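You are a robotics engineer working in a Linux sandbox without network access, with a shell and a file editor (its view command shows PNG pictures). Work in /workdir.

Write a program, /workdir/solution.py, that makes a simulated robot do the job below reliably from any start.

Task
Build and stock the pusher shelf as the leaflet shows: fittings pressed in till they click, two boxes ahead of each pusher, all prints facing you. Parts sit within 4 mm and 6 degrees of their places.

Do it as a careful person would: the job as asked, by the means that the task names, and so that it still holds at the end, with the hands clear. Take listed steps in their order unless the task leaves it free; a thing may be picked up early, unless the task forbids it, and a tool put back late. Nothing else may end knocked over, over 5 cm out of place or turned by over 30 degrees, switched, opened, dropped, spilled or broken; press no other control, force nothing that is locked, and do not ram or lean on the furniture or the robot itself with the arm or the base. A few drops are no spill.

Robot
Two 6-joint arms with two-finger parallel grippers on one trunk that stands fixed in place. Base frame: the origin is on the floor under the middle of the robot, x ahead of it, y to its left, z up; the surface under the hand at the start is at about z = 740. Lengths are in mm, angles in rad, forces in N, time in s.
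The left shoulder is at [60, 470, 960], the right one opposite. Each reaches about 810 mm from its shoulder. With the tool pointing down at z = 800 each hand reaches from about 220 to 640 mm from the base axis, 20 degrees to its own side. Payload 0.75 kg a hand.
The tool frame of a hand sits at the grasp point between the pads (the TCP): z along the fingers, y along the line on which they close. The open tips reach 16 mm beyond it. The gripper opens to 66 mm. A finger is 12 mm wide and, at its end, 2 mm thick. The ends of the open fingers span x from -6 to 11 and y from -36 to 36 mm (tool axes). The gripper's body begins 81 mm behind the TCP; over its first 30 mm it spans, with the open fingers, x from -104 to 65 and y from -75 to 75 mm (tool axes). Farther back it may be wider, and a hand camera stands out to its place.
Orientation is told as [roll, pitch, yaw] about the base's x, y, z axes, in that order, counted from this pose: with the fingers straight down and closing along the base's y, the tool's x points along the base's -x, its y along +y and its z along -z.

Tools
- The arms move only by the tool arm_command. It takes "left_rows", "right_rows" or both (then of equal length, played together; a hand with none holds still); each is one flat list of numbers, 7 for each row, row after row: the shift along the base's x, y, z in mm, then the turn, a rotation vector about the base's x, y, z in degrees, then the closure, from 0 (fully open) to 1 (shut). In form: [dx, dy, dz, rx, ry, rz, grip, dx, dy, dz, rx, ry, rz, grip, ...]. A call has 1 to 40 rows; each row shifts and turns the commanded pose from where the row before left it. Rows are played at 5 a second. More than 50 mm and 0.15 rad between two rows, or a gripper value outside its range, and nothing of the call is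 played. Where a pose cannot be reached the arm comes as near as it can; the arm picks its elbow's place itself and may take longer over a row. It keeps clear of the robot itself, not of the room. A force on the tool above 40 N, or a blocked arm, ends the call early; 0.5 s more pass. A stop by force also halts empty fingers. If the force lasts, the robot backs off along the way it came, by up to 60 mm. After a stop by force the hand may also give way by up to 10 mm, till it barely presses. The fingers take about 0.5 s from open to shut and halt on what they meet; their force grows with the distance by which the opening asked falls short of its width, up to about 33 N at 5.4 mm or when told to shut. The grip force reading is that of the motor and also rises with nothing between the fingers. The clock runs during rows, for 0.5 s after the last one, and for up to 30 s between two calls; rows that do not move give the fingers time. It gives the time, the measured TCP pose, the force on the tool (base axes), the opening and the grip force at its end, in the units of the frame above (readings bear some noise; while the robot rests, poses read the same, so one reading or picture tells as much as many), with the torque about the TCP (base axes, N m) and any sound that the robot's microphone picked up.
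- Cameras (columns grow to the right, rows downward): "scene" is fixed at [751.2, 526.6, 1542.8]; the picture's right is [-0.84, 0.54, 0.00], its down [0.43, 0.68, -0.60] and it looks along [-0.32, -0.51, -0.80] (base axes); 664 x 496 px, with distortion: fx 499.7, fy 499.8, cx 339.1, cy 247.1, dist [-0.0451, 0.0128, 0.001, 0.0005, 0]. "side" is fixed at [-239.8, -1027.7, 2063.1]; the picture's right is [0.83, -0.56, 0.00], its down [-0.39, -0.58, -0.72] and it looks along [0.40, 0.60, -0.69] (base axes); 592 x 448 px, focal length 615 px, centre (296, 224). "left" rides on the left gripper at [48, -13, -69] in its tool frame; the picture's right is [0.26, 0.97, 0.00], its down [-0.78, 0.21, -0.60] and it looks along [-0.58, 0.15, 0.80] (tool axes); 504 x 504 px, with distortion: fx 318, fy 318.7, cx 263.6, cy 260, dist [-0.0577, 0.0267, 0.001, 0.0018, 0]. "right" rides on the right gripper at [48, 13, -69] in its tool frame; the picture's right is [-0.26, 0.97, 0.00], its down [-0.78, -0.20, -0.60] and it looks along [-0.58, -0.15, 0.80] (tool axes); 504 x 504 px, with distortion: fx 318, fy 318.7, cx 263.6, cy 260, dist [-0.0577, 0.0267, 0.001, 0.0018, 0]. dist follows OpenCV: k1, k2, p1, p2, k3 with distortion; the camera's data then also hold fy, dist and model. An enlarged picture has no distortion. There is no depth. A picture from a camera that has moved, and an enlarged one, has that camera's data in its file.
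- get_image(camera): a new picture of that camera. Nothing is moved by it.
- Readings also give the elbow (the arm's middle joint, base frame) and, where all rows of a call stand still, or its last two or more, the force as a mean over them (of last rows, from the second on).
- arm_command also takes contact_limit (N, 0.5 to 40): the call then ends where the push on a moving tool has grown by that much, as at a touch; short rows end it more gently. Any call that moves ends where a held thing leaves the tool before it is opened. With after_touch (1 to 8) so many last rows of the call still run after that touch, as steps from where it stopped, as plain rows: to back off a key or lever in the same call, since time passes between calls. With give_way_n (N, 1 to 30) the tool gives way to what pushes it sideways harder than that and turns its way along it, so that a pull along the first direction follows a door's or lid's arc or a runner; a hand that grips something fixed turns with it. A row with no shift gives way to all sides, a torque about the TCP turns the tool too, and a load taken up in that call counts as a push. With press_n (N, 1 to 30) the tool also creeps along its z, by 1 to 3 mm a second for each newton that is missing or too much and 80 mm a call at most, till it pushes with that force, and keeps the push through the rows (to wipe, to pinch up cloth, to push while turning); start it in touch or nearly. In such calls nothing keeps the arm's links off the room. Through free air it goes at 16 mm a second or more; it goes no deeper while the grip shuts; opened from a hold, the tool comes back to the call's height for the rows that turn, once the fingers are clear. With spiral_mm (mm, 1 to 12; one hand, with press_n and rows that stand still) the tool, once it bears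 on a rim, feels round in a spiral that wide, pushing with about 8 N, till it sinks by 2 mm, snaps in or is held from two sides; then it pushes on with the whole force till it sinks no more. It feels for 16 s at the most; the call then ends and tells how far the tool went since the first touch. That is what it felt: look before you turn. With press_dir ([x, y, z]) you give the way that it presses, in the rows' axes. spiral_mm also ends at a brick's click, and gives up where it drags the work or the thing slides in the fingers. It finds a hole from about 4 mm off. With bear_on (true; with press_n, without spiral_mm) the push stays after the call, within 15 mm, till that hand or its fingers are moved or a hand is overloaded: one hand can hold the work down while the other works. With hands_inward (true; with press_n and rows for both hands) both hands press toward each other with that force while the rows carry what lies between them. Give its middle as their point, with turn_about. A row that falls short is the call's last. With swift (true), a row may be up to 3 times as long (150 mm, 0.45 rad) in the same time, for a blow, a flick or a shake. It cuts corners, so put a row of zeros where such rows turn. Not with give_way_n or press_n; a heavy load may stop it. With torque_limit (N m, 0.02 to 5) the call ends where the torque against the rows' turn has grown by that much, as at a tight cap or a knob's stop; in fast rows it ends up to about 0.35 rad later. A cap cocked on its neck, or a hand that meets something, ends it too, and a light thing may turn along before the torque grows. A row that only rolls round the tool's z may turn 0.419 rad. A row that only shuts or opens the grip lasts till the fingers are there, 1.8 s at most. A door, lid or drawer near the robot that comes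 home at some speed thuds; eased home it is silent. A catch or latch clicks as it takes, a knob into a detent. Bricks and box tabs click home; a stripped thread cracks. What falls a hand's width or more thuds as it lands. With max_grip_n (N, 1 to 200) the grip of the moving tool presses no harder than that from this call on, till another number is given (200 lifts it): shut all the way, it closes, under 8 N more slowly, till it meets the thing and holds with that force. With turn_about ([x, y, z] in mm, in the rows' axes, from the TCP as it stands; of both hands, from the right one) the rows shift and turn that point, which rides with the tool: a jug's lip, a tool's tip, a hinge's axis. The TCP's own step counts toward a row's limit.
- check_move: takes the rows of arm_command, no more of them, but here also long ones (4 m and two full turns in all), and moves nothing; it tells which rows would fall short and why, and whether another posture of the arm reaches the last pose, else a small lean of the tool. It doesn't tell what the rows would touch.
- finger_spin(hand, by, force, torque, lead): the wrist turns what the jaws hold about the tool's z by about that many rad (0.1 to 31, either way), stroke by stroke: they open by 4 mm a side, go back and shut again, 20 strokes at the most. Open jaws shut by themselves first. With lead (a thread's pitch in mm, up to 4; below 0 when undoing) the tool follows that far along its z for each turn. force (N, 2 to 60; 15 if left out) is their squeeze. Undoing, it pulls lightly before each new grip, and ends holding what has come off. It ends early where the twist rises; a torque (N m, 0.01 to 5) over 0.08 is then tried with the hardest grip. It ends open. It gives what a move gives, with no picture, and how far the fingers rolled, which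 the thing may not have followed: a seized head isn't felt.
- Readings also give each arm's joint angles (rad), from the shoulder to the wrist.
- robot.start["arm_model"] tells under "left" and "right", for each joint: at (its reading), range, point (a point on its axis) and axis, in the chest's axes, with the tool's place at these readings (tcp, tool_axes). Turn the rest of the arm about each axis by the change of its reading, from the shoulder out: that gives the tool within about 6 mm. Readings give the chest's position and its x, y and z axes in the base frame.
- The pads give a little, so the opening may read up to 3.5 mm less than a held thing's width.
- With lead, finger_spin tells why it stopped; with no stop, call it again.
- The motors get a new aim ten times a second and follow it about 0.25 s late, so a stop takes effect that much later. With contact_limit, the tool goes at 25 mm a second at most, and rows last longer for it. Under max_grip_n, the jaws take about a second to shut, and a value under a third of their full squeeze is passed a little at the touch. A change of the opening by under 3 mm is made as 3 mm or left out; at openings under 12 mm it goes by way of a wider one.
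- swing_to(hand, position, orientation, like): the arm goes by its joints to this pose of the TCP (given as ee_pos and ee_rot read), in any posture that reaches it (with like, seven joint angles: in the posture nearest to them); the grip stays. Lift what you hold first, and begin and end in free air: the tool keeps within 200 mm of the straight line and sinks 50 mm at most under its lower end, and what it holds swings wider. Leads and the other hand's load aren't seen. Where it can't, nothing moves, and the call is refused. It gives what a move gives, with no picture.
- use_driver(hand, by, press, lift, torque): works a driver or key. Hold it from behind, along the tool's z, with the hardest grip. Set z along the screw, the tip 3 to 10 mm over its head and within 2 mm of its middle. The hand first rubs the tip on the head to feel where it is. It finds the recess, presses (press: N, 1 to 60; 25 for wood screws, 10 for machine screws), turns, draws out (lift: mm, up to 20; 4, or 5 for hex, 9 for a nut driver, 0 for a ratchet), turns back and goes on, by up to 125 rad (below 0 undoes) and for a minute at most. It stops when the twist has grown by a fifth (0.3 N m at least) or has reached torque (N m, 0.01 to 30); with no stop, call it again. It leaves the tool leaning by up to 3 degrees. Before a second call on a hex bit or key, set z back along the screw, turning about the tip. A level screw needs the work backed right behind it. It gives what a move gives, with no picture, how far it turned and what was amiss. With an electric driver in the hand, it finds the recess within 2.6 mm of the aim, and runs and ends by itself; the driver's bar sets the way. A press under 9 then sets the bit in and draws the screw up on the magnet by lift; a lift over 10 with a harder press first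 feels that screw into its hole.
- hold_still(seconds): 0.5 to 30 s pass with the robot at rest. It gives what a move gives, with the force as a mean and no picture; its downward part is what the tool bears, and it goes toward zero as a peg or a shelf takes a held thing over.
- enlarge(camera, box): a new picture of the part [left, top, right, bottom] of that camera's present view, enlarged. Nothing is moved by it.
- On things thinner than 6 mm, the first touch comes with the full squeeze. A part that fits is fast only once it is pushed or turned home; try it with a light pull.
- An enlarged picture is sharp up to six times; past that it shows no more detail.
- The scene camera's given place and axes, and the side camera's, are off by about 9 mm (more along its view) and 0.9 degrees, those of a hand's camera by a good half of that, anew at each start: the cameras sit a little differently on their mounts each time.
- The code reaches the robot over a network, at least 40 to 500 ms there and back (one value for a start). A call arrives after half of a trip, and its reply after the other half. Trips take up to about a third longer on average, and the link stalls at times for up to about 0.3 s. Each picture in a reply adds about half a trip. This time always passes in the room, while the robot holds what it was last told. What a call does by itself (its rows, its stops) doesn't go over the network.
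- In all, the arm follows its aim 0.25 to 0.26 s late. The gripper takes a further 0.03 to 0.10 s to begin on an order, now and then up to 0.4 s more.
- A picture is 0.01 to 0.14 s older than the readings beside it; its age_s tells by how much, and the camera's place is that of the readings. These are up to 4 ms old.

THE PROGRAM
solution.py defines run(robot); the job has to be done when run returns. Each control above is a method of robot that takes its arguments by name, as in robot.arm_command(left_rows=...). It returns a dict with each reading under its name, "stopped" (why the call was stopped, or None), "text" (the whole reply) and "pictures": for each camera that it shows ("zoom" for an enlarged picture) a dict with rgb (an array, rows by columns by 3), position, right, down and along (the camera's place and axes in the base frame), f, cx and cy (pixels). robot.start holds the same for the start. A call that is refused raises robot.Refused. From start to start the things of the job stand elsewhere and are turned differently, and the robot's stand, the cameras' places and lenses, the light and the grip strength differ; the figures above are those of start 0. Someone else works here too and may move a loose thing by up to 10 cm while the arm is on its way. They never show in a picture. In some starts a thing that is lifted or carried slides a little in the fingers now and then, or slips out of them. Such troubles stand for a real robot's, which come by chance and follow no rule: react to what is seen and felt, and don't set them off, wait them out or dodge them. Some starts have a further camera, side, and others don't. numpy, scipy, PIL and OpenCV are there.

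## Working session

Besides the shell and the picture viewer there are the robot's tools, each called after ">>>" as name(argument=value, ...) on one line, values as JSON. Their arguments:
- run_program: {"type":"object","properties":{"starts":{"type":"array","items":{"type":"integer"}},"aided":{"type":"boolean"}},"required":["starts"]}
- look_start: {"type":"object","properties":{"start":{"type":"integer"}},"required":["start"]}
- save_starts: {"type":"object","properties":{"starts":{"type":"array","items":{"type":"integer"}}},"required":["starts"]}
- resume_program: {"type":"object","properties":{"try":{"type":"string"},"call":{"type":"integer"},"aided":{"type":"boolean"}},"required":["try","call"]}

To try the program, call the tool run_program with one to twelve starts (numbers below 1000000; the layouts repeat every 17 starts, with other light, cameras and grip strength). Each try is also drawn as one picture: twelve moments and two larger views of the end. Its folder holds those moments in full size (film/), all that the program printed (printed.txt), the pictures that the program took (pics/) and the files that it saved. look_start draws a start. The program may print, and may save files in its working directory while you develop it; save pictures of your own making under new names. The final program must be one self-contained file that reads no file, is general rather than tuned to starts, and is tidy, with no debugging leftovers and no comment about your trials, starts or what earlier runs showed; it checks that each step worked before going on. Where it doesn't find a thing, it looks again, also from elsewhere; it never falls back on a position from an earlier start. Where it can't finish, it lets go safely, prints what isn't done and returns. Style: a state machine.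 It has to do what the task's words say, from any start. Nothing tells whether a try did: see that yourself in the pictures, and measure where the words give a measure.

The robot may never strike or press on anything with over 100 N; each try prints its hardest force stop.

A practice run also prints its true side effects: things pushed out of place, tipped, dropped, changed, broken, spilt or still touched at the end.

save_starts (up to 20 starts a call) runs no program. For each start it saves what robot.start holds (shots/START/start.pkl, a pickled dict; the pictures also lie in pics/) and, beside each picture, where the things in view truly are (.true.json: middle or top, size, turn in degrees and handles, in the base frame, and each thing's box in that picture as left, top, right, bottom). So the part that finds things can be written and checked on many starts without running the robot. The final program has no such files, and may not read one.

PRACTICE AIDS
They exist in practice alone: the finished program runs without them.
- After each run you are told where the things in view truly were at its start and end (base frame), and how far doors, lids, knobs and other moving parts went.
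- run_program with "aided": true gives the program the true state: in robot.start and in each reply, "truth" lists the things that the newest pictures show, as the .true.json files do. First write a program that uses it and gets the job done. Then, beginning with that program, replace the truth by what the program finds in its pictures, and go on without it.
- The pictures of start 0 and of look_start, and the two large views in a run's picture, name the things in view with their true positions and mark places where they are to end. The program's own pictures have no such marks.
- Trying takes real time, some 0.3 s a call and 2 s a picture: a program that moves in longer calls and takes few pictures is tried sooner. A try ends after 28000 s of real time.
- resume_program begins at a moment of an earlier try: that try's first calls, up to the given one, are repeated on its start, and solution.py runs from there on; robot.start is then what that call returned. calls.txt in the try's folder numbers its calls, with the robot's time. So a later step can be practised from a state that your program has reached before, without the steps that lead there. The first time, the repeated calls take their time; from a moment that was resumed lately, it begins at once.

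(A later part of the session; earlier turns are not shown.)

```bash
cd /workdir; cat src/a_geometry.py src/b_shapes.py
```

```text
"""Builds and stocks the pusher shelf.

The hand cameras are first calibrated on the fingers and the joints on the shelf deck.  All things are
kept as sets of blocks, which serve to find them in pictures and to keep the arms clear of them.  The
right arm builds; the left arm brings what lies on its side and watches each part go in.  The steps are
the states of the class Job, at the end of the file.

Lengths are in mm and angles in rad.  A pose is a 4 x 4 matrix; most functions take stacks of them.
In a thing's own frame X runs to its right, Y to its back and Z up from its underside.
"""
import copy
import itertools
from collections import Counter, namedtuple

import cv2
import numpy as np
from scipy.ndimage import gaussian_filter1d
from scipy.optimize import least_squares
from scipy.spatial.transform import Rotation

DEG = np.pi / 180
X, Y, Z = 0, 1, 2
TABLE = 740.0


class Trouble(Exception):
    """A step did not work out as planned."""


# ---------------------------------------------------------------------------------------------- geometry

def shift(x=0.0, y=0.0, z=0.0):
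    pose = np.zeros(np.broadcast(x, y, z).shape + (4, 4)) + np.eye(4)
    pose[..., X, 3], pose[..., Y, 3], pose[..., Z, 3] = x, y, z
    return pose


def turn(axis, angle):
    pose = np.zeros(np.shape(angle) + (4, 4)) + np.eye(4)
    i, j = (axis + 1) % 3, (axis + 2) % 3
    pose[..., i, i] = pose[..., j, j] = np.cos(angle)
    pose[..., j, i], pose[..., i, j] = np.sin(angle), -np.sin(angle)
    return pose


def make_pose(rotation, position):
    pose = shift(*np.moveaxis(np.asarray(position, float), -1, 0))
    pose[..., :3, :3] = rotation
    return pose


def on_table(x, y, yaw):
    return shift(x, y, TABLE) @ turn(Z, yaw)


def yaw_of(pose):
    return np.arctan2(pose[..., Y, X], pose[..., X, X])


def wrap(angle):
    return (angle + np.pi) % (2 * np.pi) - np.pi


def invert(pose):
    rotation = np.swapaxes(pose[..., :3, :3], -1, -2)
    return make_pose(rotation, -(rotation @ pose[..., :3, 3:])[..., 0])


def apply(pose, points):
    """Points, given in a frame, as seen from outside it: one pose and many points, or the reverse."""
    points = np.asarray(points, float)
    if pose.ndim == 2:
        return points @ pose[:3, :3].T + pose[:3, 3]
    return (pose[..., :3, :3] @ points[..., None])[..., 0] + pose[..., :3, 3]


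def twist(motion):
    """The pose for a shift and a rotation vector."""
    motion = np.array(motion, float)
    return make_pose(Rotation.from_rotvec(motion[..., 3:]).as_matrix(), motion[..., :3])


def difference(start, end):
    """The shift and the rotation vector, in outer axes, that lead from one pose to another."""
    rotation = end[..., :3, :3] @ np.swapaxes(start[..., :3, :3], -1, -2)
    return np.concatenate([end[..., :3, 3] - start[..., :3, 3], Rotation.from_matrix(rotation).as_rotvec()], -1)


def between(start, end, count):
    """Poses on the straight way from start to end, both included."""
    steps = np.linspace(0, 1, count + 1)[:, None] * difference(start, end)
    return make_pose(Rotation.from_rotvec(steps[:, 3:]).as_matrix() @ start[:3, :3], start[:3, 3] + steps[:, :3])


def norm(vectors):
    return np.linalg.norm(vectors, axis=-1)


def unit(vectors):
    return vectors / np.maximum(norm(vectors)[..., None], 1e-9)


# -------------------------------------------------------------------------------------------- kinematics

SIGN = {"left": 1.0, "right": -1.0}
SHOULDER = {"left": np.array([60.0, 470.0, 960.0]), "right": np.array([60.0, -470.0, 960.0])}
UPPER_ARM, ELBOW_OFFSET, FOREARM, HAND_LENGTH = 300.0, 59.55, 300.0, 199.7
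JOINT_LOW = np.array([-2.0, -1.7, 0.58, -2.9, 0.25, -2.93])
JOINT_HIGH = np.array([2.6, 1.15, 2.95, 2.9, 2.08, 2.93])
TOOL_DOWN = turn(Y, np.pi)
TIP = np.array([3.4, 0.0, 16.0])
FULL_OPENING = 66.0


def link_poses(side, joints):
    """Poses of the upper arm, the forearm, the wrist and the tool."""
    q, mirror = np.moveaxis(joints, -1, 0), -SIGN[side]
    upper = shift(*SHOULDER[side]) @ turn(Z, mirror * q[0]) @ turn(Y, q[1])
    fore = upper @ shift(ELBOW_OFFSET, 0, UPPER_ARM) @ turn(Y, q[2])
    wrist = fore @ shift(z=FOREARM) @ turn(Z, mirror * q[3]) @ turn(Y, q[4])
    return upper, fore, wrist, wrist @ turn(Z, mirror * q[5]) @ shift(z=HAND_LENGTH)


def tool_pose(side, joints):
    return link_poses(side, joints)[3]


def solve_joints(side, tool):
    """Joint angles for a tool pose, elbow up; an arm that is too short comes out stretched."""
    mirror = -SIGN[side]
    wrist = tool[..., :3, 3] - tool[..., :3, Z] * HAND_LENGTH - SHOULDER[side]
    upper, slant = np.hypot(UPPER_ARM, ELBOW_OFFSET), np.arctan2(ELBOW_OFFSET, UPPER_ARM)
    bend = np.arccos(np.clip((norm(wrist) ** 2 - upper ** 2 - FOREARM ** 2) / (2 * upper * FOREARM), -1, 1))
    waist = np.arctan2(wrist[..., Y], wrist[..., X])
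    lift = (np.arctan2(norm(wrist[..., :2]), wrist[..., Z]) - slant
            - np.arctan2(FOREARM * np.sin(bend), upper + FOREARM * np.cos(bend)))
    rest = turn(Y, -lift - bend - slant) @ turn(Z, -waist) @ tool
    return np.stack([mirror * waist, lift, bend + slant, mirror * np.arctan2(rest[..., Y, Z], rest[..., X, Z]),
                     np.arccos(np.clip(rest[..., Z, Z], -1, 1)),
                     mirror * np.arctan2(rest[..., Z, Y], -rest[..., Z, X])], -1)


def joint_room(joints):
    """How far the joint nearest to an end of its working range is from it; below zero when beyond."""
    return np.minimum(joints - JOINT_LOW, JOINT_HIGH - joints).min(-1)


def raised(side, tool, height):
    """A tool pose lifted, and drawn toward the shoulder as far as the arm's length demands."""
    wrist = apply(tool, (0, 0, -HAND_LENGTH)) + (0, 0, height) - SHOULDER[side]
    excess = np.maximum(norm(wrist[..., :2]) - np.sqrt(590.0 ** 2 - wrist[..., Z] ** 2), 0)
    return shift(*np.moveaxis(-excess[..., None] * unit(wrist[..., :2]), -1, 0), height) @ tool


def jacobian(side, joints, point):
    """How each joint shifts a point of the tool frame and turns the tool."""
    poses = tool_pose(side, joints + np.vstack([np.zeros(6), 1e-5 * np.eye(6)])) @ shift(*point)
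    return difference(poses[0], poses[1:]).T / 1e-5


# ------------------------------------------------------------------------------------------------ blocks

class Blocks:
    """Rectangular blocks: the poses of their middles, their half sizes and their looks."""

    def __init__(self, poses, halves, looks):
        self.poses, self.halves, self.looks = poses, halves, looks

    def __add__(self, other):
        return Blocks(np.concatenate([self.poses, other.poses], -3), np.concatenate([self.halves, other.halves]),
                      np.concatenate([self.looks, other.looks]))

    def __getitem__(self, chosen):
        return Blocks(self.poses[..., chosen, :, :], self.halves[chosen], self.looks[chosen])

    def at(self, pose):
        return Blocks(pose[..., None, :, :] @ self.poses, self.halves, self.looks)

    def grown(self, margin):
        return Blocks(self.poses, self.halves + margin, self.looks)

    def corners(self):
        signs = np.array(list(itertools.product((-1, 1), repeat=3)))
        return apply(self.poses[:, None], signs * self.halves[:, None])

    def gap(self, others, limit):
        """For each pose in the stack, the least distance to the other blocks (at most the limit)."""
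        stack = self.poses.shape[:-3]
        mine = self.poses.reshape((int(np.prod(stack)),) + self.poses.shape[-3:])
        reach, span = (abs(poses[..., :3, :3]) @ halves[..., None] for poses, halves in
                       ((mine, self.halves), (others.poses, others.halves)))
        near = True
        for axis in (X, Y, Z):
            near = near & (abs(mine[..., axis, 3:] - others.poses[:, axis, 3]) < reach[..., axis, :] + span[:, axis, 0] + limit)
        case, i, j = np.nonzero(near)
        relative = invert(mine[case, i]) @ others.poses[j]
        axes = np.swapaxes(relative[:, :3, :3], 1, 2)
        crossed = np.cross(np.eye(3)[:, None], axes[:, None]).reshape(-1, 9, 3)
        tests = np.concatenate([np.broadcast_to(np.eye(3), axes.shape), axes, unit(crossed)], 1)
        apart = (abs(tests @ relative[:, :3, 3:]) - abs(tests) @ self.halves[i, :, None]
                 - abs(tests @ relative[:, :3, :3]) @ others.halves[j, :, None])[..., 0]
        gaps = np.full(len(mine), float(limit))
        np.minimum.at(gaps, case, np.where(norm(tests) > 0.5, apart, -np.inf).max(1))
        return gaps.reshape(stack)

    def trace(self, eye, rays):
        """For each ray from the eye, the distance to the first opaque block and the colour seen."""
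        rotations = self.poses[:, :3, :3]
        origins = ((eye - self.poses[:, :3, 3])[:, None] @ rotations)
        slopes = 1 / (rays @ rotations + 1e-12)
        middle, half = -origins * slopes, self.halves[:, None] * abs(slopes)
        entries = middle - half
        depths = entries.max(-1)
        depths[(depths > (middle + half).min(-1)) | (depths < 0)] = 1e5
        opacity = self.looks[:, 3:]
        block, ray = np.where(opacity == 1, depths, 2e5).argmin(0), np.arange(len(rays))
        face = entries[block, ray].argmax(-1)
        normals = -rotations[block, :, face] * np.sign(slopes[block, ray, face])[:, None]
        colours = self.looks[block, :3] * (0.68 + normals @ [0.02, 0.01, 0.32])[:, None]
        for clear in np.flatnonzero(opacity < 1):
            colours += (depths[clear] < depths[block, ray])[:, None] * opacity[clear] * (self.looks[clear, :3] - colours)
        return depths[block, ray], colours


def blocks(look, *extents):
    """Blocks of one look (red, green and blue beside the table's grey, and opacity) from x, y and z ranges."""
    ranges = np.array(extents, float).reshape(-1, 3, 2)
    return Blocks(make_pose(np.eye(3), ranges.mean(-1)), np.diff(ranges)[..., 0] / 2, np.tile(look, (len(ranges), 1)))


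def join(parts):
    return sum(parts, NOTHING)


BLACK, GREY, WHITE = (0.31, 0.29, 0.27, 1), (1.1, 1.08, 1.08, 1), (1.4, 1.38, 1.36, 1)
CLEAR, CREAM, WOOD, YELLOW = (0.62, 0.74, 0.73, 0.3), (1.27, 1.2, 1.12, 1), (1.32, 1.07, 0.77, 1), (1.5, 1.3, 0.3, 1)
BOX_LOOKS = {"teal": (0.5, 1.03, 1.01, 1), "purple": (0.9, 0.63, 1.11, 1), "orange": (1.5, 0.92, 0.5, 1)}
NOTHING = blocks(BLACK)
TABLE_TOP = blocks((0.93, 0.93, 0.93, 1), (0, 2000, -2000, 2000, TABLE - 100, TABLE))


# ------------------------------------------------------------------------------------------------- robot

FINGER = join([blocks(BLACK, (-1.4 - 0.36 * end, 8.2 + 0.28 * end, y, y + 2, -end / np.cos(slant), -start / np.cos(slant)))
               .at(shift(y=-y, z=TIP[Z]) @ turn(X, slant))
               for start, end in ((0, 10), (10, 26), (26, 48)) for y, slant in ((0, 4 * DEG), (-2, 25 * DEG))])
FINGER += blocks(BLACK, (-23, 30, 4, 25, -80, -32))
HAND = blocks(BLACK, (-24, 34, -75, 75, -112, -79), (42, 74, -40, 40, -100, -55), (-108, -20, -32, 32, -150, -95),
              (-36, 50, -48, 48, -215, -100))
LIMBS = (blocks(BLACK, (-35, 80, -35, 35, 0, 335)), blocks(BLACK, (-32, 32, -40, 40, -35, 320)))


def fingers(opening):
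    """Both fingers in the tool frame."""
    finger = FINGER.at(shift(y=max(opening, 0) / 2))
    return finger + finger.at(np.diag([1.0, -1.0, 1.0, 1.0]))


def arm_blocks(side, joints, opening):
    upper, fore, _, tool = link_poses(side, joints)
    return (fingers(opening) + HAND).at(tool) + LIMBS[0].at(upper) + LIMBS[1].at(fore)


# ------------------------------------------------------------------------------------------------ things

TRACK_X, DIVIDER_X = (-70.2, -14.1, 42.0), (-98.2, -42.1, 14.0, 70.0)
DECK_TOP, POCKET_FLOOR, POCKET_Y = 16.0, 11.0, 8.1


def deck_blocks():
    edges = sorted([x + side * 15.65 for x in TRACK_X for side in (-1, 1)]
                   + [x + side * 7.55 for x in DIVIDER_X for side in (-1, 1)] + [-114, 114])
    ribs = [(left, right, -62.8, 79, 11, 16) for left, right in zip(edges[::2], edges[1::2])]
    return blocks(BLACK, *ribs, (-114, 114, -88.5, 88.5, 0, 5), (-114, 114, -66.9, 88.5, 5, 11),
                  (-114, 114, 79, 88.5, 11, 16), (-114, 114, -66.9, -62.8, 11, 16),
                  (-105, 77, -78.8, -71.5, 5, 16), (-114, 114, -88.5, -82.6, 5, 16), (-114, -105, -82.6, -66.9, 5, 16),
                  (77, 90.5, -82.6, -66.9, 5, 16), (105.5, 114, -82.6, -66.9, 5, 16),
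                  (90.5, 105.5, -82.6, -79.8, 5, 16), (90.5, 105.5, -69.2, -66.9, 5, 16))


class Shape:
    """What a kind of thing looks like, what room it takes and how it can lie on the table."""

    def __init__(self, parts, hue, tips=(), hull=None):
        self.parts, self.hue, self.hull = parts, hue, hull or parts
        self.rests = [self.grounded(tip) for tip in (np.eye(4), *tips)]
        axes, signs = np.eye(3), np.array(list(itertools.product((-1, 1), repeat=2)))
        self.length = axes[parts.halves[0].argmax()]
        across = np.array([a * axes[(k + 1) % 3] + b * axes[(k + 2) % 3] for k in range(3) for a, b in signs])
        along = np.repeat(axes, 4, 0)
        self.ends = [apply(parts.poses[:, None], (across + side * along) * parts.halves[:, None]).reshape(-1, 3)
                     for side in (-1, 1)]

    def grounded(self, tip):
        """The shape tipped, with its middle over the origin and its lowest point on the table."""
        corners = self.hull.at(tip).corners().reshape(-1, 3)
        middle = (corners.min(0) + corners.max(0)) / 2 * (not np.allclose(tip, np.eye(4)))
        return shift(-middle[X], -middle[Y], -corners[:, Z].min()) @ tip

    def pieces(self, length):
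        """The edges of the blocks, cut into pieces of about this length."""
        start, end = self.ends
        counts = np.round(norm(end - start) / length + 0.1).astype(int)
        edge = np.repeat(np.arange(len(counts)), counts)
        index = np.arange(len(edge)) - (np.cumsum(counts) - counts)[edge]
        step = (end - start)[edge] / counts[edge, None]
        return start[edge] + index[:, None] * step, start[edge] + (index[:, None] + 1) * step


def tipped(axis, *angles):
    return [turn(axis, angle * DEG) for angle in angles]


SHAPES = {
    "deck": Shape(deck_blocks(), "dark", hull=blocks(BLACK, (-114, 114, -88.5, 88.5, 0, DECK_TOP))),
    "slab": Shape(blocks(BLACK, (-114, 114, -88.5, 88.5, 0, DECK_TOP)), "dark"),
    "leaflet": Shape(blocks(WHITE, (-210, 210, 0, 2, 0, 305)).at(turn(X, -32 * DEG)), "pale"),
    "stand": Shape(blocks(WOOD, (-130, 130, -35, 35, 0, 15)), "wood"),
    "track": Shape(blocks(GREY, (-15, 15, -70, 70, 0, 9), (-15, 15, 62, 70, 9, 21))
                   + blocks(WHITE, (-13, 13, -67, -63.5, 9, 61.5), (-13, 13, -63.5, -43.5, 9, 13.5),
                            (-6, 6, -58, -48, 13.5, 26))
                   + blocks(CREAM, (-4, 4, -43.5, 62, 9, 9.4)), "pale", tipped(Y, 90, -90)),
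    "divider": Shape(blocks(WHITE, (-7, 7, -70, 70, 0, 5)) + blocks(CLEAR, (-1.2, 1.2, -70, 70, 5, 44)), "pale",
                     tipped(Y, 98.4)),
    "fence": Shape(blocks(CLEAR, (-90, 90, -2, 2, 0, 55)), "pale", tipped(X, 90)),
    "strip": Shape(blocks(WHITE, (-90, 90, -1.5, 1.5, 0, 36)), "pale", tipped(X, 90, -90)),
    "flag": Shape(blocks(GREY, (-7, 7, -5, 5, 0, 26)) + blocks(YELLOW, (-19.5, 19.5, -1, 1, 26, 86)), "yellow",
                  tipped(X, 93.5, -93.5)),
    **{hue: Shape(blocks(look, (-24, 24, -14, 14, 0, 82)), hue, tipped(X, 90, -90) + tipped(Y, 90, -90))
       for hue, look in BOX_LOOKS.items()},
}


class Thing:
    """A thing on the table, in a hand or in its place on the deck."""

    def __init__(self, kind, pose):
        self.kind, self.shape, self.pose = kind, SHAPES[kind], pose
        self.moves = 0

    @property
    def parts(self):
        return self.shape.parts.at(self.pose)

    @property
    def hull(self):
        return self.shape.hull.at(self.pose)

    @property
    def middle(self):
        return self.hull.corners().mean((0, 1))

    def outline(self, view, scene):
        """The pieces of its edges that the view shows, and the step in colour to expect across each."""
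        eye = view.pose[:3, 3]
        distance = norm(self.middle - eye)
        start, end = self.shape.pieces(np.clip(12 * distance / view.focal[0], 3, 14))
        first, last = apply(self.pose, start) - eye, apply(self.pose, end) - eye
        middle = (first + last) / 2
        shown = view.shows(first + eye) & view.shows(last + eye) & (norm(np.cross(unit(first), unit(last))) * view.focal[0] > 2)
        if not shown.any():
            return start[shown], end[shown], start[shown]
        aside, middle = 0.35 * unit(np.cross(last, first))[shown], middle[shown]
        offsets = scene.poses[:, :3, 3] - eye
        in_the_way = norm(np.cross(offsets[:, None], unit(middle))).min(1) < norm(scene.halves) + 1
        depths, colours = scene[in_the_way].trace(eye, unit(np.concatenate([middle - aside, middle + aside])))
        depths, colours = depths.reshape(2, -1), colours.reshape(2, -1, 3)
        step = (colours[1] - colours[0]) / colours.mean((0, 2))[:, None]
        seen = (depths.min(0) > norm(middle) - 2.5) & ((norm(step) > 0.005) | (abs(depths[1] - depths[0]) > 3))
        return start[shown][seen], end[shown][seen], step[seen]


# -------------------------------------------------------------------------------------------------- grips

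Grip = namedtuple("Grip", "pose width opening merit")
DOWN = (0, 0, -1)


def pinches(across, width, tips, toward=DOWN, play=16, merit=0.0, flush=False):
    """Grips that close along an axis of a thing, with the fingertips at these places, at several leans.

    In a flush grip it is the lower corner of the tips that keeps its depth as the tool leans.
    """
    poses, merits = [], []
    for (*tip, worth), lean, flip in itertools.product(tips, np.arange(-45, 46, 7.5) * DEG, (1, -1)):
        closing = flip * np.eye(3)[across]
        place = np.array(tip) - flush * 4.8 * abs(np.sin(lean)) * np.array(toward)
        poses.append(make_pose(np.column_stack([np.cross(closing, toward), closing, toward]), place)
                     @ turn(Y, lean) @ shift(*-TIP))
        merits.append(merit + worth - flush * 4 * abs(lean))
    return Grip(np.array(poses), width, min(width + play, FULL_OPENING), np.array(merits))


def from_both_faces(across, width, face, depth, tips, **options):
    """Flush grips for a thing that lies on either of two opposite faces."""
    return [pinches(across, width, [np.array(tip) + side * depth * np.eye(4)[face] for tip in tips],
                    tuple(side * np.eye(3)[face]), flush=True, **options) for side in (1, -1)]


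def along_x(z, *places):
    return [(x, 0, z, -abs(x) / 14) for x in places]


def along_y(z, *places):
    return [(0, y, z, -abs(y) / 14) for y in places]


GRIPS = {
    "deck": [pinches(across, width, [(x, y, 11.8, -np.hypot(x, y) / 12) for x in xs for y in ys], play=11, flush=True)
             for across, width, xs, ys in ((X, 41, TRACK_X, (-40, -20, 0, 25, 50)), (X, 36.5, [95.8], (-20, 5, 30)),
                                           (X, 8.2, [-109.9], (-20, 5, 30)), (Y, 25.7, TRACK_X, [-75.6]), (Y, 9.5, TRACK_X, [83.8]))],
    "track": [pinches(X, 30, along_y(3, -15, 0, 15, 30), flush=True), pinches(Y, 3.5, [(0, -65.2, 47, 0)], merit=-8),
              *from_both_faces(Y, 3.5, X, 0, [(0, -65.2, 40, -8)])],
    "divider": [pinches(X, 2.4, along_y(30, -50, -25, -12, 0, 12, 25, 50)),
                *from_both_faces(Z, 44, X, 7.5, along_y(22, -50, -35, 0, 35, 50))],
    "fence": [pinches(Y, 4, along_x(41, -80, -56, 0, 56, 80)),
              *from_both_faces(Z, 55, Y, 2.5, along_x(27.5, -65, -40, 0, 40, 65))],
    "strip": [pinches(Y, 3, along_x(27, -75, -50, -25, 0, 25, 50, 75), play=13),
              *from_both_faces(Z, 36, Y, 2, along_x(18, -65, -40, 0, 40, 65))],
    "flag": [pinches(Y, 10, [(0, 0, 15, 0)], flush=True), pinches(Y, 2, [(0, 0, 70, 0)], merit=-4),
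             *from_both_faces(X, 14, Y, 3, [(0, 0, 8, 0)])],
    **dict.fromkeys(BOX_LOOKS, [pinches(Y, 28, [(0, 0, 65, 0)], flush=True), pinches(X, 48, [(0, 0, 60, 0)], merit=-2),
                                *from_both_faces(X, 48, Y, 2, [(0, 0, z, -2) for z in (18, 41, 64)]),
                                *from_both_faces(Y, 28, X, -4, [(0, 0, z, -2) for z in (18, 41, 64)])]),
}


# -------------------------------------------------------------------------------------------- the leaflet

Step = namedtuple("Step", "stage name kind seat")
LANES = ("left", "middle", "right")
STEPS = [
    *(Step(1, f"{lane} track", "track", shift(x, POCKET_Y, POCKET_FLOOR)) for lane, x in zip(LANES, TRACK_X)),
    *(Step(2, f"divider {n}", "divider", shift(x, POCKET_Y, POCKET_FLOOR)) for n, x in enumerate(DIVIDER_X, 1)),
    Step(3, "fence", "fence", shift(-14, -69.2, 5)),
    *(Step(4 + 2 * lane + row, f"{('first', 'second')[row]} {hue} box", hue, shift(TRACK_X[lane], -53.2, 20.2))
      for lane, hue in enumerate(BOX_LOOKS) for row in (0, 1)),
    Step(10, "price strip", "strip", shift(-14, -80.7, 5.5)),
    Step(11, "flag", "flag", shift(98, -74.5, 6.5)),
]
IN_STAND = {"fence": shift(-30, 20, 4), "strip": shift(-30, -20, 6), "flag": shift(112, 0, 4)}
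REVERSIBLE, CLICKING = ("divider",), ("track", "divider", "fence")


def way_in(step):
    """The part's poses on the deck, from where it waits to where it is let go."""
    if step.kind in BOX_LOOKS:
        second = step.name.startswith("second")
        return np.array([shift(step.seat[X, 3], y, z) for y, z in
                         ((-92 if second else -84, 66), (-50, 66), (-50, 39 if second else 21))])
    rise = {"track": 24, "strip": 60, "flag": 30}.get(step.kind, 52)
    lean = turn(X, 13 * DEG * (step.kind == "strip"))
    return np.array([shift(z=z) @ step.seat @ lean for z in (rise, DECK_TOP + 3 - step.seat[Z, 3], 0)])
```

```bash
cd /workdir; cat src/c_vision.py
```

```text
# ------------------------------------------------------------------------------------------------ vision

class View:
    """A picture of a hand camera, with the camera's pose and the pixels that the fingers leave free."""

    FINGER_HULLS = ([(x, y, 16) for x in (-2, 8.5) for y in (0, 2)] + [(x, y, -32) for x in (-19, 18) for y in (3.5, 23)],
                    [(x, y, z) for x, z in ((18, -30), (-19, -32), (25, -38), (27, -48), (-22, -50)) for y in (4, 25)])

    def __init__(self, picture, arm):
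        self.side, self.joints = arm.side, arm.joints - arm.offsets
        self.pose = arm.tool @ arm.mount
        self.image = picture["rgb"].astype(np.float32)
        self.focal = np.array([picture["f"], picture.get("fy", picture["f"])])
        self.centre = np.array([picture["cx"], picture["cy"]])
        self.distortion = picture.get("dist")
        hidden = np.zeros(self.image.shape[:2], np.uint8)
        for side, hull in itertools.product((1, -1), self.FINGER_HULLS):
            corners = apply(invert(arm.mount), (np.array(hull) + [0, arm.width / 2, 0]) * [1, side, 1])
            pixels = corners[:, :2] / np.maximum(corners[:, 2:], 6) * self.focal + self.centre
            cv2.fillConvexPoly(hidden, cv2.convexHull(pixels.astype(np.int32)), 1)
        self.free = 1 - cv2.dilate(hidden, np.ones((5, 5), np.uint8))
        self.others = NOTHING

    def without(self, things):
        """The same view with the pixels of these things blanked out."""
        view = copy.copy(self)
        view.free = self.free.copy()
        for corners in (corners for thing in things for corners in thing.hull.grown(1.5).corners()):
            if apply(invert(self.pose), corners)[:, Z].min() > 20:
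                cv2.fillConvexPoly(view.free, cv2.convexHull(self.project(corners).astype(np.int32)), 0)
        return view

    def pixels(self, points):
        """Where points of the camera's frame appear."""
        flat = points[..., :2] / np.maximum(points[..., 2:], 1.0)
        if self.distortion is not None:
            k1, k2, p1, p2 = self.distortion[:4]
            x, y = flat[..., :1], flat[..., 1:]
            r = np.minimum(x * x + y * y, 2.0)
            flat = flat * (1 + k1 * r + k2 * r * r) + np.concatenate(
                [2 * p1 * x * y + p2 * (r + 2 * x * x), p1 * (r + 2 * y * y) + 2 * p2 * x * y], -1)
        return flat * self.focal + self.centre

    def project(self, points):
        return self.pixels(apply(invert(self.pose), points))

    def rays(self, pixels):
        """The directions in which pixels look."""
        points = np.column_stack([(pixels - self.centre) / self.focal, np.ones(len(pixels))])
        points[:, :2] += (pixels - self.pixels(points)) / self.focal
        return unit(points @ self.pose[:3, :3].T)

    def shows(self, points):
        pixels = np.round(self.project(points)).astype(int)
        inside = np.clip(pixels, 3, np.array(self.free.shape[::-1]) - 4)
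        ahead = (points - self.pose[:3, 3]) @ self.pose[:3, Z] > 20
        return ahead & (inside == pixels).all(-1) & (self.free[inside[..., 1], inside[..., 0]] > 0)

    def colours(self, points):
        """The colours at a grid of points."""
        return cv2.remap(self.image, self.project(points).astype(np.float32), None, cv2.INTER_LINEAR, borderMode=cv2.BORDER_REPLICATE)

    def edges_near(self, start, end, step, reach):
        """For each piece of an outline: its normal, and the offsets and strengths of the best edges along it."""
        normal = unit((end - start)[:, ::-1] * [1, -1])
        offsets = np.arange(-int(reach) - 4, int(reach) + 5)
        along = start[:, None] + np.linspace(0.05, 0.95, 7)[:, None] * (end - start)[:, None]
        grid = (along[:, :, None] + offsets[:, None] * normal[:, None, None]).astype(np.float32)
        profile, free = (cv2.remap(image, grid.reshape(len(start), -1, 2), None, cv2.INTER_LINEAR)
                         .reshape(len(start), 7, len(offsets), -1) for image in (self.image, self.free))
        profile = profile.mean(1)
        slope = gaussian_filter1d(profile, 1.0, axis=1, order=1) / (profile.mean(2, keepdims=True) + 20)
        signed = np.maximum((slope * unit(step)[:, None]).sum(-1), 0)
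        strength = np.where(norm(step)[:, None] > 0.24, signed, norm(slope)) / np.sqrt(3)
        before, here, after = strength[:, 3:-5], strength[:, 4:-4], strength[:, 5:-3]
        clear = free.min(1)[..., 0] > 0
        peaks = np.where((here > before) & (here >= after) & clear[:, 2:-6] & clear[:, 6:-2], here, 0)
        best = np.arange(len(start))[:, None], np.argsort(-peaks, 1)[:, :4]
        between_pixels = 0.5 * (before - after) / np.minimum(before - 2 * here + after, -1e-9)
        return normal, offsets[4:-4][best[1]] + between_pixels[best].clip(-0.5, 0.5), peaks[best]


Match = namedtuple("Match", "support extent")


def fit(views, things, place, spread, reaches, around=(), faint=0.015):
    """Fits the outlines of things to the edges in the views.

    place(values) sets the poses of things and views; spread tells how far from zero each value may be.
    The match gives, for each view and thing, the share of the outline that lies on edges, and its extent.
    """
    spread = np.array(spread, float)
    values = np.zeros(len(spread))
    for reach in reaches:
        place(values * spread)
        scene = join([thing.parts for thing in (*things, *around)]) + TABLE_TOP
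        pairs = [(i, j, *thing.outline(view, scene + view.others)) for i, view in enumerate(views)
                 for j, thing in enumerate(things)]
        pairs = [pair for pair in pairs if len(pair[2])]
        support, extent = np.zeros((2, len(views), len(things)))
        if not pairs:
            return Match(support, extent)

        def seen_at(trial):
            place(trial * spread)
            cameras = [invert(view.pose) for view in views]
            return [apply(cameras[i] @ things[j].pose, np.array([start, end])) for i, j, start, end, _ in pairs]

        nudged = [seen_at(values + 1e-3 * nudge) for nudge in np.eye(len(values))]
        found = []
        for k, ((i, j, _, _, step), ends) in enumerate(zip(pairs, seen_at(values))):
            pixels = views[i].pixels(ends)
            normal, offsets, strengths = views[i].edges_near(*pixels, step, reach)
            moved = views[i].pixels(np.array([trial[k] for trial in nudged])) - pixels
            blur = np.hypot(0.6, 0.3 * views[i].focal[0] / ends[0, :, Z])
            found.append(((moved.mean(1) * normal).sum(-1).T / 1e-3, offsets, strengths, blur,
                          np.minimum(0.25 + norm(step), 1), np.full(len(step), i * len(things) + j)))
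        slopes, offsets, strengths, blur, weights, owner = map(np.concatenate, zip(*found))
        belief = strengths ** 2 / (strengths ** 2 + faint ** 2)
        change = np.zeros(len(values))
        for width in np.geomspace(reach / 2, reach / 7, 6):
            errors, sigma = offsets - (slopes @ change)[:, None], np.maximum(width, blur)[:, None]
            shares = belief * np.exp(-0.5 * (errors / sigma) ** 2)
            shares *= 0.5 * weights[:, None] / (shares.sum(1, keepdims=True) + 0.1) / sigma ** 2
            information = slopes.T @ (slopes * shares.sum(1, keepdims=True)) + np.eye(len(values))
            change += np.linalg.solve(information, slopes.T @ (shares * errors).sum(1) - values - change)
        values += change
    place(values * spread)
    errors = offsets - (slopes @ change)[:, None]
    on_edge = (belief * np.exp(-0.5 * (errors / (1.5 * blur[:, None])) ** 2)).max(1)
    np.add.at(support.ravel(), owner, weights * on_edge)
    np.add.at(extent.ravel(), owner, weights)
    return Match(support, extent)


def share(match, index=0):
    """How much of a thing's outline lies on edges; a short outline counts for less."""
    return match.support[:, index].sum() / (match.extent[:, index].sum() + 3)


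def hues(image):
    """For each name of a colour, where the picture has it."""
    brightness = image.max(-1)
    greys = (image.min(-1) > 0.8 * brightness) & (brightness > 70) & (brightness < 250)
    grey = np.median(image[greys], 0) if greys.sum() > 500 else np.full(3, 180.0)
    hue, saturation, value = cv2.split(cv2.cvtColor((image / grey).astype(np.float32), cv2.COLOR_RGB2HSV))
    lit, warm = value > 0.3, (hue > 5) & (hue < 50)
    return {"dark": (value < 0.5) & (saturation < 0.3), "pale": (value > 0.5) & (saturation < 0.22),
            "wood": lit & warm & (hue > 22) & (saturation > 0.2) & (saturation < 0.62),
            "yellow": lit & (hue > 42) & (hue < 70) & (saturation > 0.5),
            "orange": lit & warm & (hue < 34) & (saturation > 0.52),
            "teal": lit & (hue > 155) & (hue < 205) & (saturation > 0.3),
            "purple": lit & (hue > 245) & (hue < 305) & (saturation > 0.28)}


class Chart:
    """Views laid flat over a part of the table, at any height, to search them for shapes."""

    CELL, STOREY = 2.5, 4.5
    Eye = namedtuple("Eye", "pose focal shows")

    def __init__(self, views, low, high):
        self.views, self.storeys = views, {}
        self.x, self.y = np.meshgrid(*(np.arange(a, b, self.CELL) for a, b in zip(low, high)))
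        self.hues = [hues(view.image) for view in views]

    def storey(self, level):
        """Edges at that height, as twice their angle in a complex number, and where each view shows it."""
        if level not in self.storeys:
            points = np.dstack([self.x, self.y, np.full_like(self.x, TABLE + level * self.STOREY)])
            edges, looks = 0, []
            for view in self.views:
                rays = points - view.pose[:3, 3]
                weight = view.shows(points) * abs(rays[..., Z]) * 300.0 ** 2 / norm(rays) ** 3
                flat = np.log(view.colours(points) + 20)
                flat -= cv2.GaussianBlur(flat, (0, 0), 2)
                slope = cv2.Sobel(flat, -1, 1, 0, scale=1 / 8) + 1j * cv2.Sobel(flat, -1, 0, 1, scale=1 / 8)
                power = (abs(slope) ** 2).sum(-1)
                edges = edges + weight * (slope ** 2).sum(-1) / (power + cv2.GaussianBlur(power, (0, 0), 1.5) + 0.02 ** 2)
                looks.append((view.project(points).astype(np.float32), weight))
            total = sum(weight for _, weight in looks) + 0.1
            self.storeys[level] = edges / total, [(pixels, weight / total) for pixels, weight in looks]
        return self.storeys[level]

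    def tint(self, hue, height):
        _, looks = self.storey(round(height / self.STOREY))
        return sum(weight * cv2.remap(known[hue].astype(np.float32), pixels, None, cv2.INTER_LINEAR)
                   for known, (pixels, weight) in zip(self.hues, looks))

    def stencil(self, thing):
        """The level edges of a thing that show from above: their middles, directions and weights."""
        found = []
        for x, y in itertools.product((-140, 140), repeat=2):
            eye = self.Eye(shift(x, y, TABLE + 400), [900.0], lambda points: np.ones(len(points), bool))
            start, end, step = thing.outline(eye, thing.parts + TABLE_TOP)
            start, end = apply(thing.pose, start), apply(thing.pose, end)
            level = abs(unit(end - start)[:, Z]) < 0.3
            found.append(((start + end)[level] / 2, np.where(abs(unit(end - start)[level, Y]) > 0.7, 1, -1),
                          np.minimum(0.25 + norm(step[level]), 1)))
        return map(np.concatenate, zip(*found))

    def search(self, kind, rest, count):
        """The likeliest poses of a kind of thing that lies in a given way."""
        thing = Thing(kind, shift(z=TABLE) @ rest)
        points, signs, weights = self.stencil(thing)
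        levels = np.round((points[:, Z] - TABLE) / self.STOREY).astype(int)
        radius = int(norm(points[:, :2]).max() / self.CELL) + 2
        yaws = np.linspace(0, 2 * np.pi, 4 * min(radius, 26), endpoint=False)
        scores = np.zeros((len(yaws),) + self.x.shape, np.float32)
        for level in (level for level in set(levels) if weights[levels == level].sum() > 0.06 * weights.sum()):
            here = levels == level
            for score, yaw in zip(scores, yaws):
                cells = np.round(apply(turn(Z, yaw), points[here]) / self.CELL).astype(int) + radius
                kernel = np.zeros((2 * radius + 1,) * 2, np.float32)
                np.add.at(kernel, (cells[:, Y], cells[:, X]), (signs * weights)[here] / weights.sum())
                aligned = (self.storey(level)[0] * np.exp(-2j * yaw)).real.astype(np.float32)
                score += cv2.filter2D(aligned, -1, kernel, borderType=cv2.BORDER_CONSTANT)
        tint = self.tint(thing.shape.hue, 0.8 * (points[:, Z].max() - TABLE) if kind in BOX_LOOKS else 9)
        best = scores.max(0) * np.clip(2 * cv2.blur(tint, (radius // 3,) * 2), 0, 1)
        rows, columns = np.nonzero((best == cv2.dilate(best, np.ones((7, 7)))) & (best > 0.04))
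        return [on_table(self.x[cell], self.y[cell], yaws[scores[:, cell[0], cell[1]].argmax()]) @ rest
                for cell in sorted(zip(rows, columns), key=lambda cell: -best[cell])[:count]]


def slid(pose, values):
    """A pose shifted along the table and turned about the upright through its origin."""
    return make_pose(turn(Z, values[2])[:3, :3] @ pose[:3, :3], pose[:3, 3] + [*values[:2], 0])


def settle(views, thing, around=(), reaches=(7, 4, 3)):
    """Slides a thing on the table until it fits the views, each of which may be a little off."""
    start, cameras = thing.pose, np.array([view.pose for view in views]).reshape(-1, 4, 4)

    def place(values):
        thing.pose = slid(start, values[:3])
        for view, pose in zip(views, cameras @ shift(*values[3:].reshape(-1, 3).T)):
            view.pose = pose

    match = fit(views, [thing], place, [6, 6, 0.12] + [0.7] * 3 * len(views), reaches, around)
    for view, pose in zip(views, cameras):
        view.pose = pose
    return match


class FingerEdges:
    """The outline of the fingers near their tips, which shows where the hand's camera sits."""

    parts, pose = NOTHING, np.eye(4)

    def __init__(self, widths):
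        self.widths = widths

    def outline(self, view, scene):
        found = []
        for side in (1, -1):
            front, back, outer, front_root, back_root = (
                np.array([[8.2, 0, 16], [-1.4, -0.1, 16], [8.2, 2, 16], [14.1, 14.2, -13], [-14.6, 3.35, -21]])
                + [0, self.widths[view] / 2, 0]) * [1, side, 1]
            for start, end, marks in ((outer, front_root, np.linspace(0.05, 1, 6)), (back_root, back, np.linspace(0, 0.95, 6)),
                                      (back, front, np.linspace(0.15, 0.85, 4))):
                points = start + marks[:, None] * (end - start)
                found.append((points[:-1], points[1:], np.full((len(marks) - 1, 3), float(side))))
        return [np.concatenate(column) for column in zip(*found)]


def moved_mount(mount, values):
    """A camera's mount shifted, and turned about the fingertips."""
    return shift(*TIP) @ twist(values) @ shift(*-TIP) @ mount


def calibrate_mount(arm, widths):
    """Finds the camera's place on the hand from views of the fingers at several widths."""
    nominal = arm.mount

    def place(values):
        arm.mount = moved_mount(nominal, values)
        for view in widths:
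            view.pose, view.free[:] = arm.mount, 1

    return fit(list(widths), [FingerEdges(widths)], place, [4, 4, 4, 0.006, 0.006, 0.006], (50, 30, 20, 10, 6, 3, 3), faint=0.05)


def calibration(arms, views, things, leeway):
    """The unknowns of a calibration: the things, the joints' offsets and what is left of the cameras' error."""
    offsets = np.array([arm.offsets for arm in arms.values()])
    mounts, starts = [arm.mount for arm in arms.values()], [thing.pose for thing in things]
    owners = np.array([list(arms).index(view.side) for view in views])
    joints = np.array([view.joints for view in views])
    spread = np.concatenate([np.tile(np.array([25, 25, 0.08]) * leeway, len(things)),
                             np.tile([0.03 * leeway] * 6 + [0.2] * 3 + [0.006] * 3, len(arms)),
                             np.tile([0.5] * 3 + [0.002] * 3, len(views))])

    def place(values):
        slides, errors, own = np.split(values, np.cumsum([3 * len(things), 12 * len(arms)]))
        for thing, start, slide in zip(things, starts, slides.reshape(-1, 3)):
            thing.pose = slid(start, slide)
        cameras = np.zeros((len(views), 4, 4))
        for k, (arm, error) in enumerate(zip(arms.values(), errors.reshape(-1, 12))):
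            arm.offsets, arm.mount = offsets[k] + error[:6], moved_mount(mounts[k], error[6:])
            cameras[owners == k] = tool_pose(arm.side, joints[owners == k] + arm.offsets) @ arm.mount
        for view, pose in zip(views, cameras @ twist(own.reshape(-1, 6))):
            view.pose = pose

    return place, spread


def sight_deck(views):
    """Where the deck seems to be in each view that shows it; the views need not be calibrated."""
    sightings = {}
    for view in (view for view in views if view.shows(np.array([[540.0, 0.0, TABLE]]))[0]):
        least = 0.55
        for pose, quarter in itertools.product(Chart([view], (330, -300), (800, 320)).search("slab", np.eye(4), 2), (0, 1)):
            start = pose @ turn(Z, quarter * np.pi / 2)
            slab = Thing("slab", start)

            def place(values):
                slab.pose = start @ twist(values)

            found = share(fit([view], [slab], place, [25, 25, 20, 0.05, 0.05, 0.05], (30, 20, 12, 8, 5, 3), faint=0.05))
            if found > least and view.shows(slab.hull.corners()[0, 1::2]).sum() > 2:
                least, sightings[view] = found, slab.pose
    return sightings


def calibrate_on_deck(arms, sightings):
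    """Calibrates the joints, given where the deck seems to be in each of several views; gives the deck."""
    poses = np.array(list(sightings.values()))
    askew = yaw_of(poses)[:, None] - yaw_of(poses)
    apart = norm(poses[:, None, :2, 3] - poses[:, :2, 3]) + 150 * abs(np.sin(askew))
    middle = apart.sum(1).argmin()
    slab = Thing("slab", on_table(*poses[middle, :2, 3], yaw_of(poses[middle])))
    corners = slab.shape.hull.corners()[0, 1::2]
    seen = {view: view.project(apply(pose @ turn(Z, np.pi * (np.cos(angle) < 0)), corners))
            for view, pose, angle, off in zip(sightings, poses, askew[middle], apart[middle]) if off < 130}
    views = list(seen)
    place, spread = calibration(arms, views, [slab], 1.0)

    def errors(values, scale):
        place(values * spread)
        misses = np.array([(view.project(apply(slab.pose, corners)) - pixels).ravel() / 2 for view, pixels in seen.items()])
        return np.concatenate([values, (misses / np.hypot(1, norm(misses) / scale)[:, None]).ravel()])

    values = np.zeros(len(spread))
    for scale in (25, 10, 5):
        values = least_squares(errors, values, args=[scale], max_nfev=6).x
    place(values * spread)
    fit(views, [slab], *calibration(arms, views, [slab], 0.7), (12, 8, 5), faint=0.05)
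    decks = [Thing("deck", slab.pose @ turn(Z, flip)) for flip in (0, np.pi)]
    return max(decks, key=lambda deck: share(settle(views, deck, reaches=(3, 3))))


def best_views(views, thing, count=4):
    """The views that show most of a thing, from nearest."""
    corners = thing.hull.corners().reshape(-1, 3)
    merit = np.array([view.shows(corners).mean() ** 2 / norm(corners.mean(0) - view.pose[:3, 3]) for view in views])
    return [views[i] for i in np.argsort(-merit)[:count] if merit[i] > 0]


def likeness(views, thing):
    """How well the light and dark of a thing, and the green tint of a clear one, agree with the views."""
    sums, tints = np.zeros(3), []
    for view in views:
        corners = view.project(thing.hull.corners().reshape(-1, 3))
        cell = max(1.0, 1.5 * view.focal[0] / norm(thing.pose[:3, 3] - view.pose[:3, 3]))
        low = np.maximum(corners.min(0) - 8 * cell, 0)
        high = np.maximum(np.minimum(corners.max(0) + 8 * cell, view.free.shape[::-1]), low + 2 * cell)
        pixels = np.dstack(np.meshgrid(*(np.arange(a, b, cell) for a, b in zip(low, high))))
        _, drawn = (thing.parts + TABLE_TOP).trace(view.pose[:3, 3], view.rays(pixels.reshape(-1, 2)))
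        seen, free = (cv2.remap(image, pixels.astype(np.float32), None, cv2.INTER_LINEAR) for image in (view.image, view.free))
        inside = np.zeros_like(free)
        cv2.fillConvexPoly(inside, cv2.convexHull(((corners - low) / cell).astype(np.int32)), 1)
        inside = (cv2.dilate(inside, np.ones((7, 7))) & cv2.erode(free, np.ones((5, 5)))) > 0
        drawn, seen = np.log(drawn.reshape(seen.shape)), np.log(seen + 20)
        tinted, greenness = (drawn @ [-2, 1, 1] > 0.03) & (thing.parts.looks[-1, 3] < 1), seen @ [-2, 1, 1]
        if min((inside & tinted).sum(), (inside & ~tinted).sum()) > 100:
            tints.append(np.median(greenness[inside & tinted]) - np.median(greenness[inside & ~tinted]))
        drawn, seen = (np.tanh(8 * (cv2.GaussianBlur(image, (0, 0), 0.8) - cv2.GaussianBlur(image, (0, 0), 3)))[inside]
                       for image in (drawn, seen))
        sums += [(drawn * seen).sum(), (drawn * drawn).sum(), (seen * seen).sum()]
    return sums[0] / np.sqrt((sums[1] + 5) * (sums[2] + 5)) + 8 * np.clip(tints or 0, -0.05, 0.05).mean()


def merit_of(views, thing, reaches=(7, 4, 3)):
    """Fits a thing to its best views, and tells how likely it is to be there."""
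    views = best_views(views, thing)
    return share(settle(views, thing, reaches=reaches)) * (0.5 + likeness(views, thing))


def turned_about(thing):
    """The same thing the other way round, with its main block in the same place."""
    pivot = shift(*thing.parts.poses[0, :3, 3])
    return Thing(thing.kind, pivot @ turn(Z, np.pi) @ invert(pivot) @ thing.pose)


def candidates(chart, kind, rests, count):
    """Fitted guesses at where things of a kind lie, each with its merit."""
    things = [Thing(kind, pose) for rest in rests for pose in chart.search(kind, rest, count)]
    if kind not in (*BOX_LOOKS, "stand"):
        things += [turned_about(thing) for thing in things]
    return [(merit_of(chart.views, thing), thing) for thing in things]


def polished(views, thing):
    """The best fit among the poses that a long thing is easily mistaken in."""
    rivals = [Thing(thing.kind, thing.pose @ shift(*(slide * thing.shape.length))) for slide in (0, -10, 10, -22, 22)]
    best = max(rivals, key=lambda rival: merit_of(views, rival))
    return max((best, turned_about(best)), key=lambda rival: merit_of(views, rival))


def read_prints(views, box, around):
    """Turns the pose of a box so that the jar is upright on its front; tells how sure that is."""
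    x, z = np.meshgrid(np.arange(-21, 22, 2.0), np.arange(3, 80, 2.0))
    prints = {-1: (abs(x) < 12) & (z > 35) & (z < 64), 1: (abs(x) < 15) & (z > 6) & (z < 34)}
    scene = join([thing.parts for thing in (box, *around)])
    poses = [box.pose @ shift(z=41) @ flip @ shift(z=-41) for flip in (np.eye(4), *(turn(k, np.pi) for k in (X, Y, Z)))]
    scores = 0.25 * np.array([pose[Z, Z] > 0.9 for pose in poses])
    for view, (k, pose), face in itertools.product(views, enumerate(poses), prints):
        points = apply(pose, np.dstack([x, np.full_like(x, 14.0 * face), z]))
        rays = (points - view.pose[:3, 3]).reshape(-1, 3)
        facing = -face * unit(rays.mean(0)) @ pose[:3, Y]
        if facing > 0.15:
            seen = view.shows(points).ravel() & ((scene + view.others).trace(view.pose[:3, 3], unit(rays))[0] > norm(rays) - 2)
            if seen.mean() > 0.6:
                whiteness = view.colours(points).min(-1).ravel()[seen]
                agreement = np.nan_to_num(np.corrcoef(whiteness, prints[face].ravel()[seen])[0, 1])
                scores[k] += agreement * seen.mean() ** 2 * min(1.0, 700 * facing / norm(rays.mean(0)))
    box.pose = poses[scores.argmax()]
    return scores.max() - np.sort(scores)[-2]
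```

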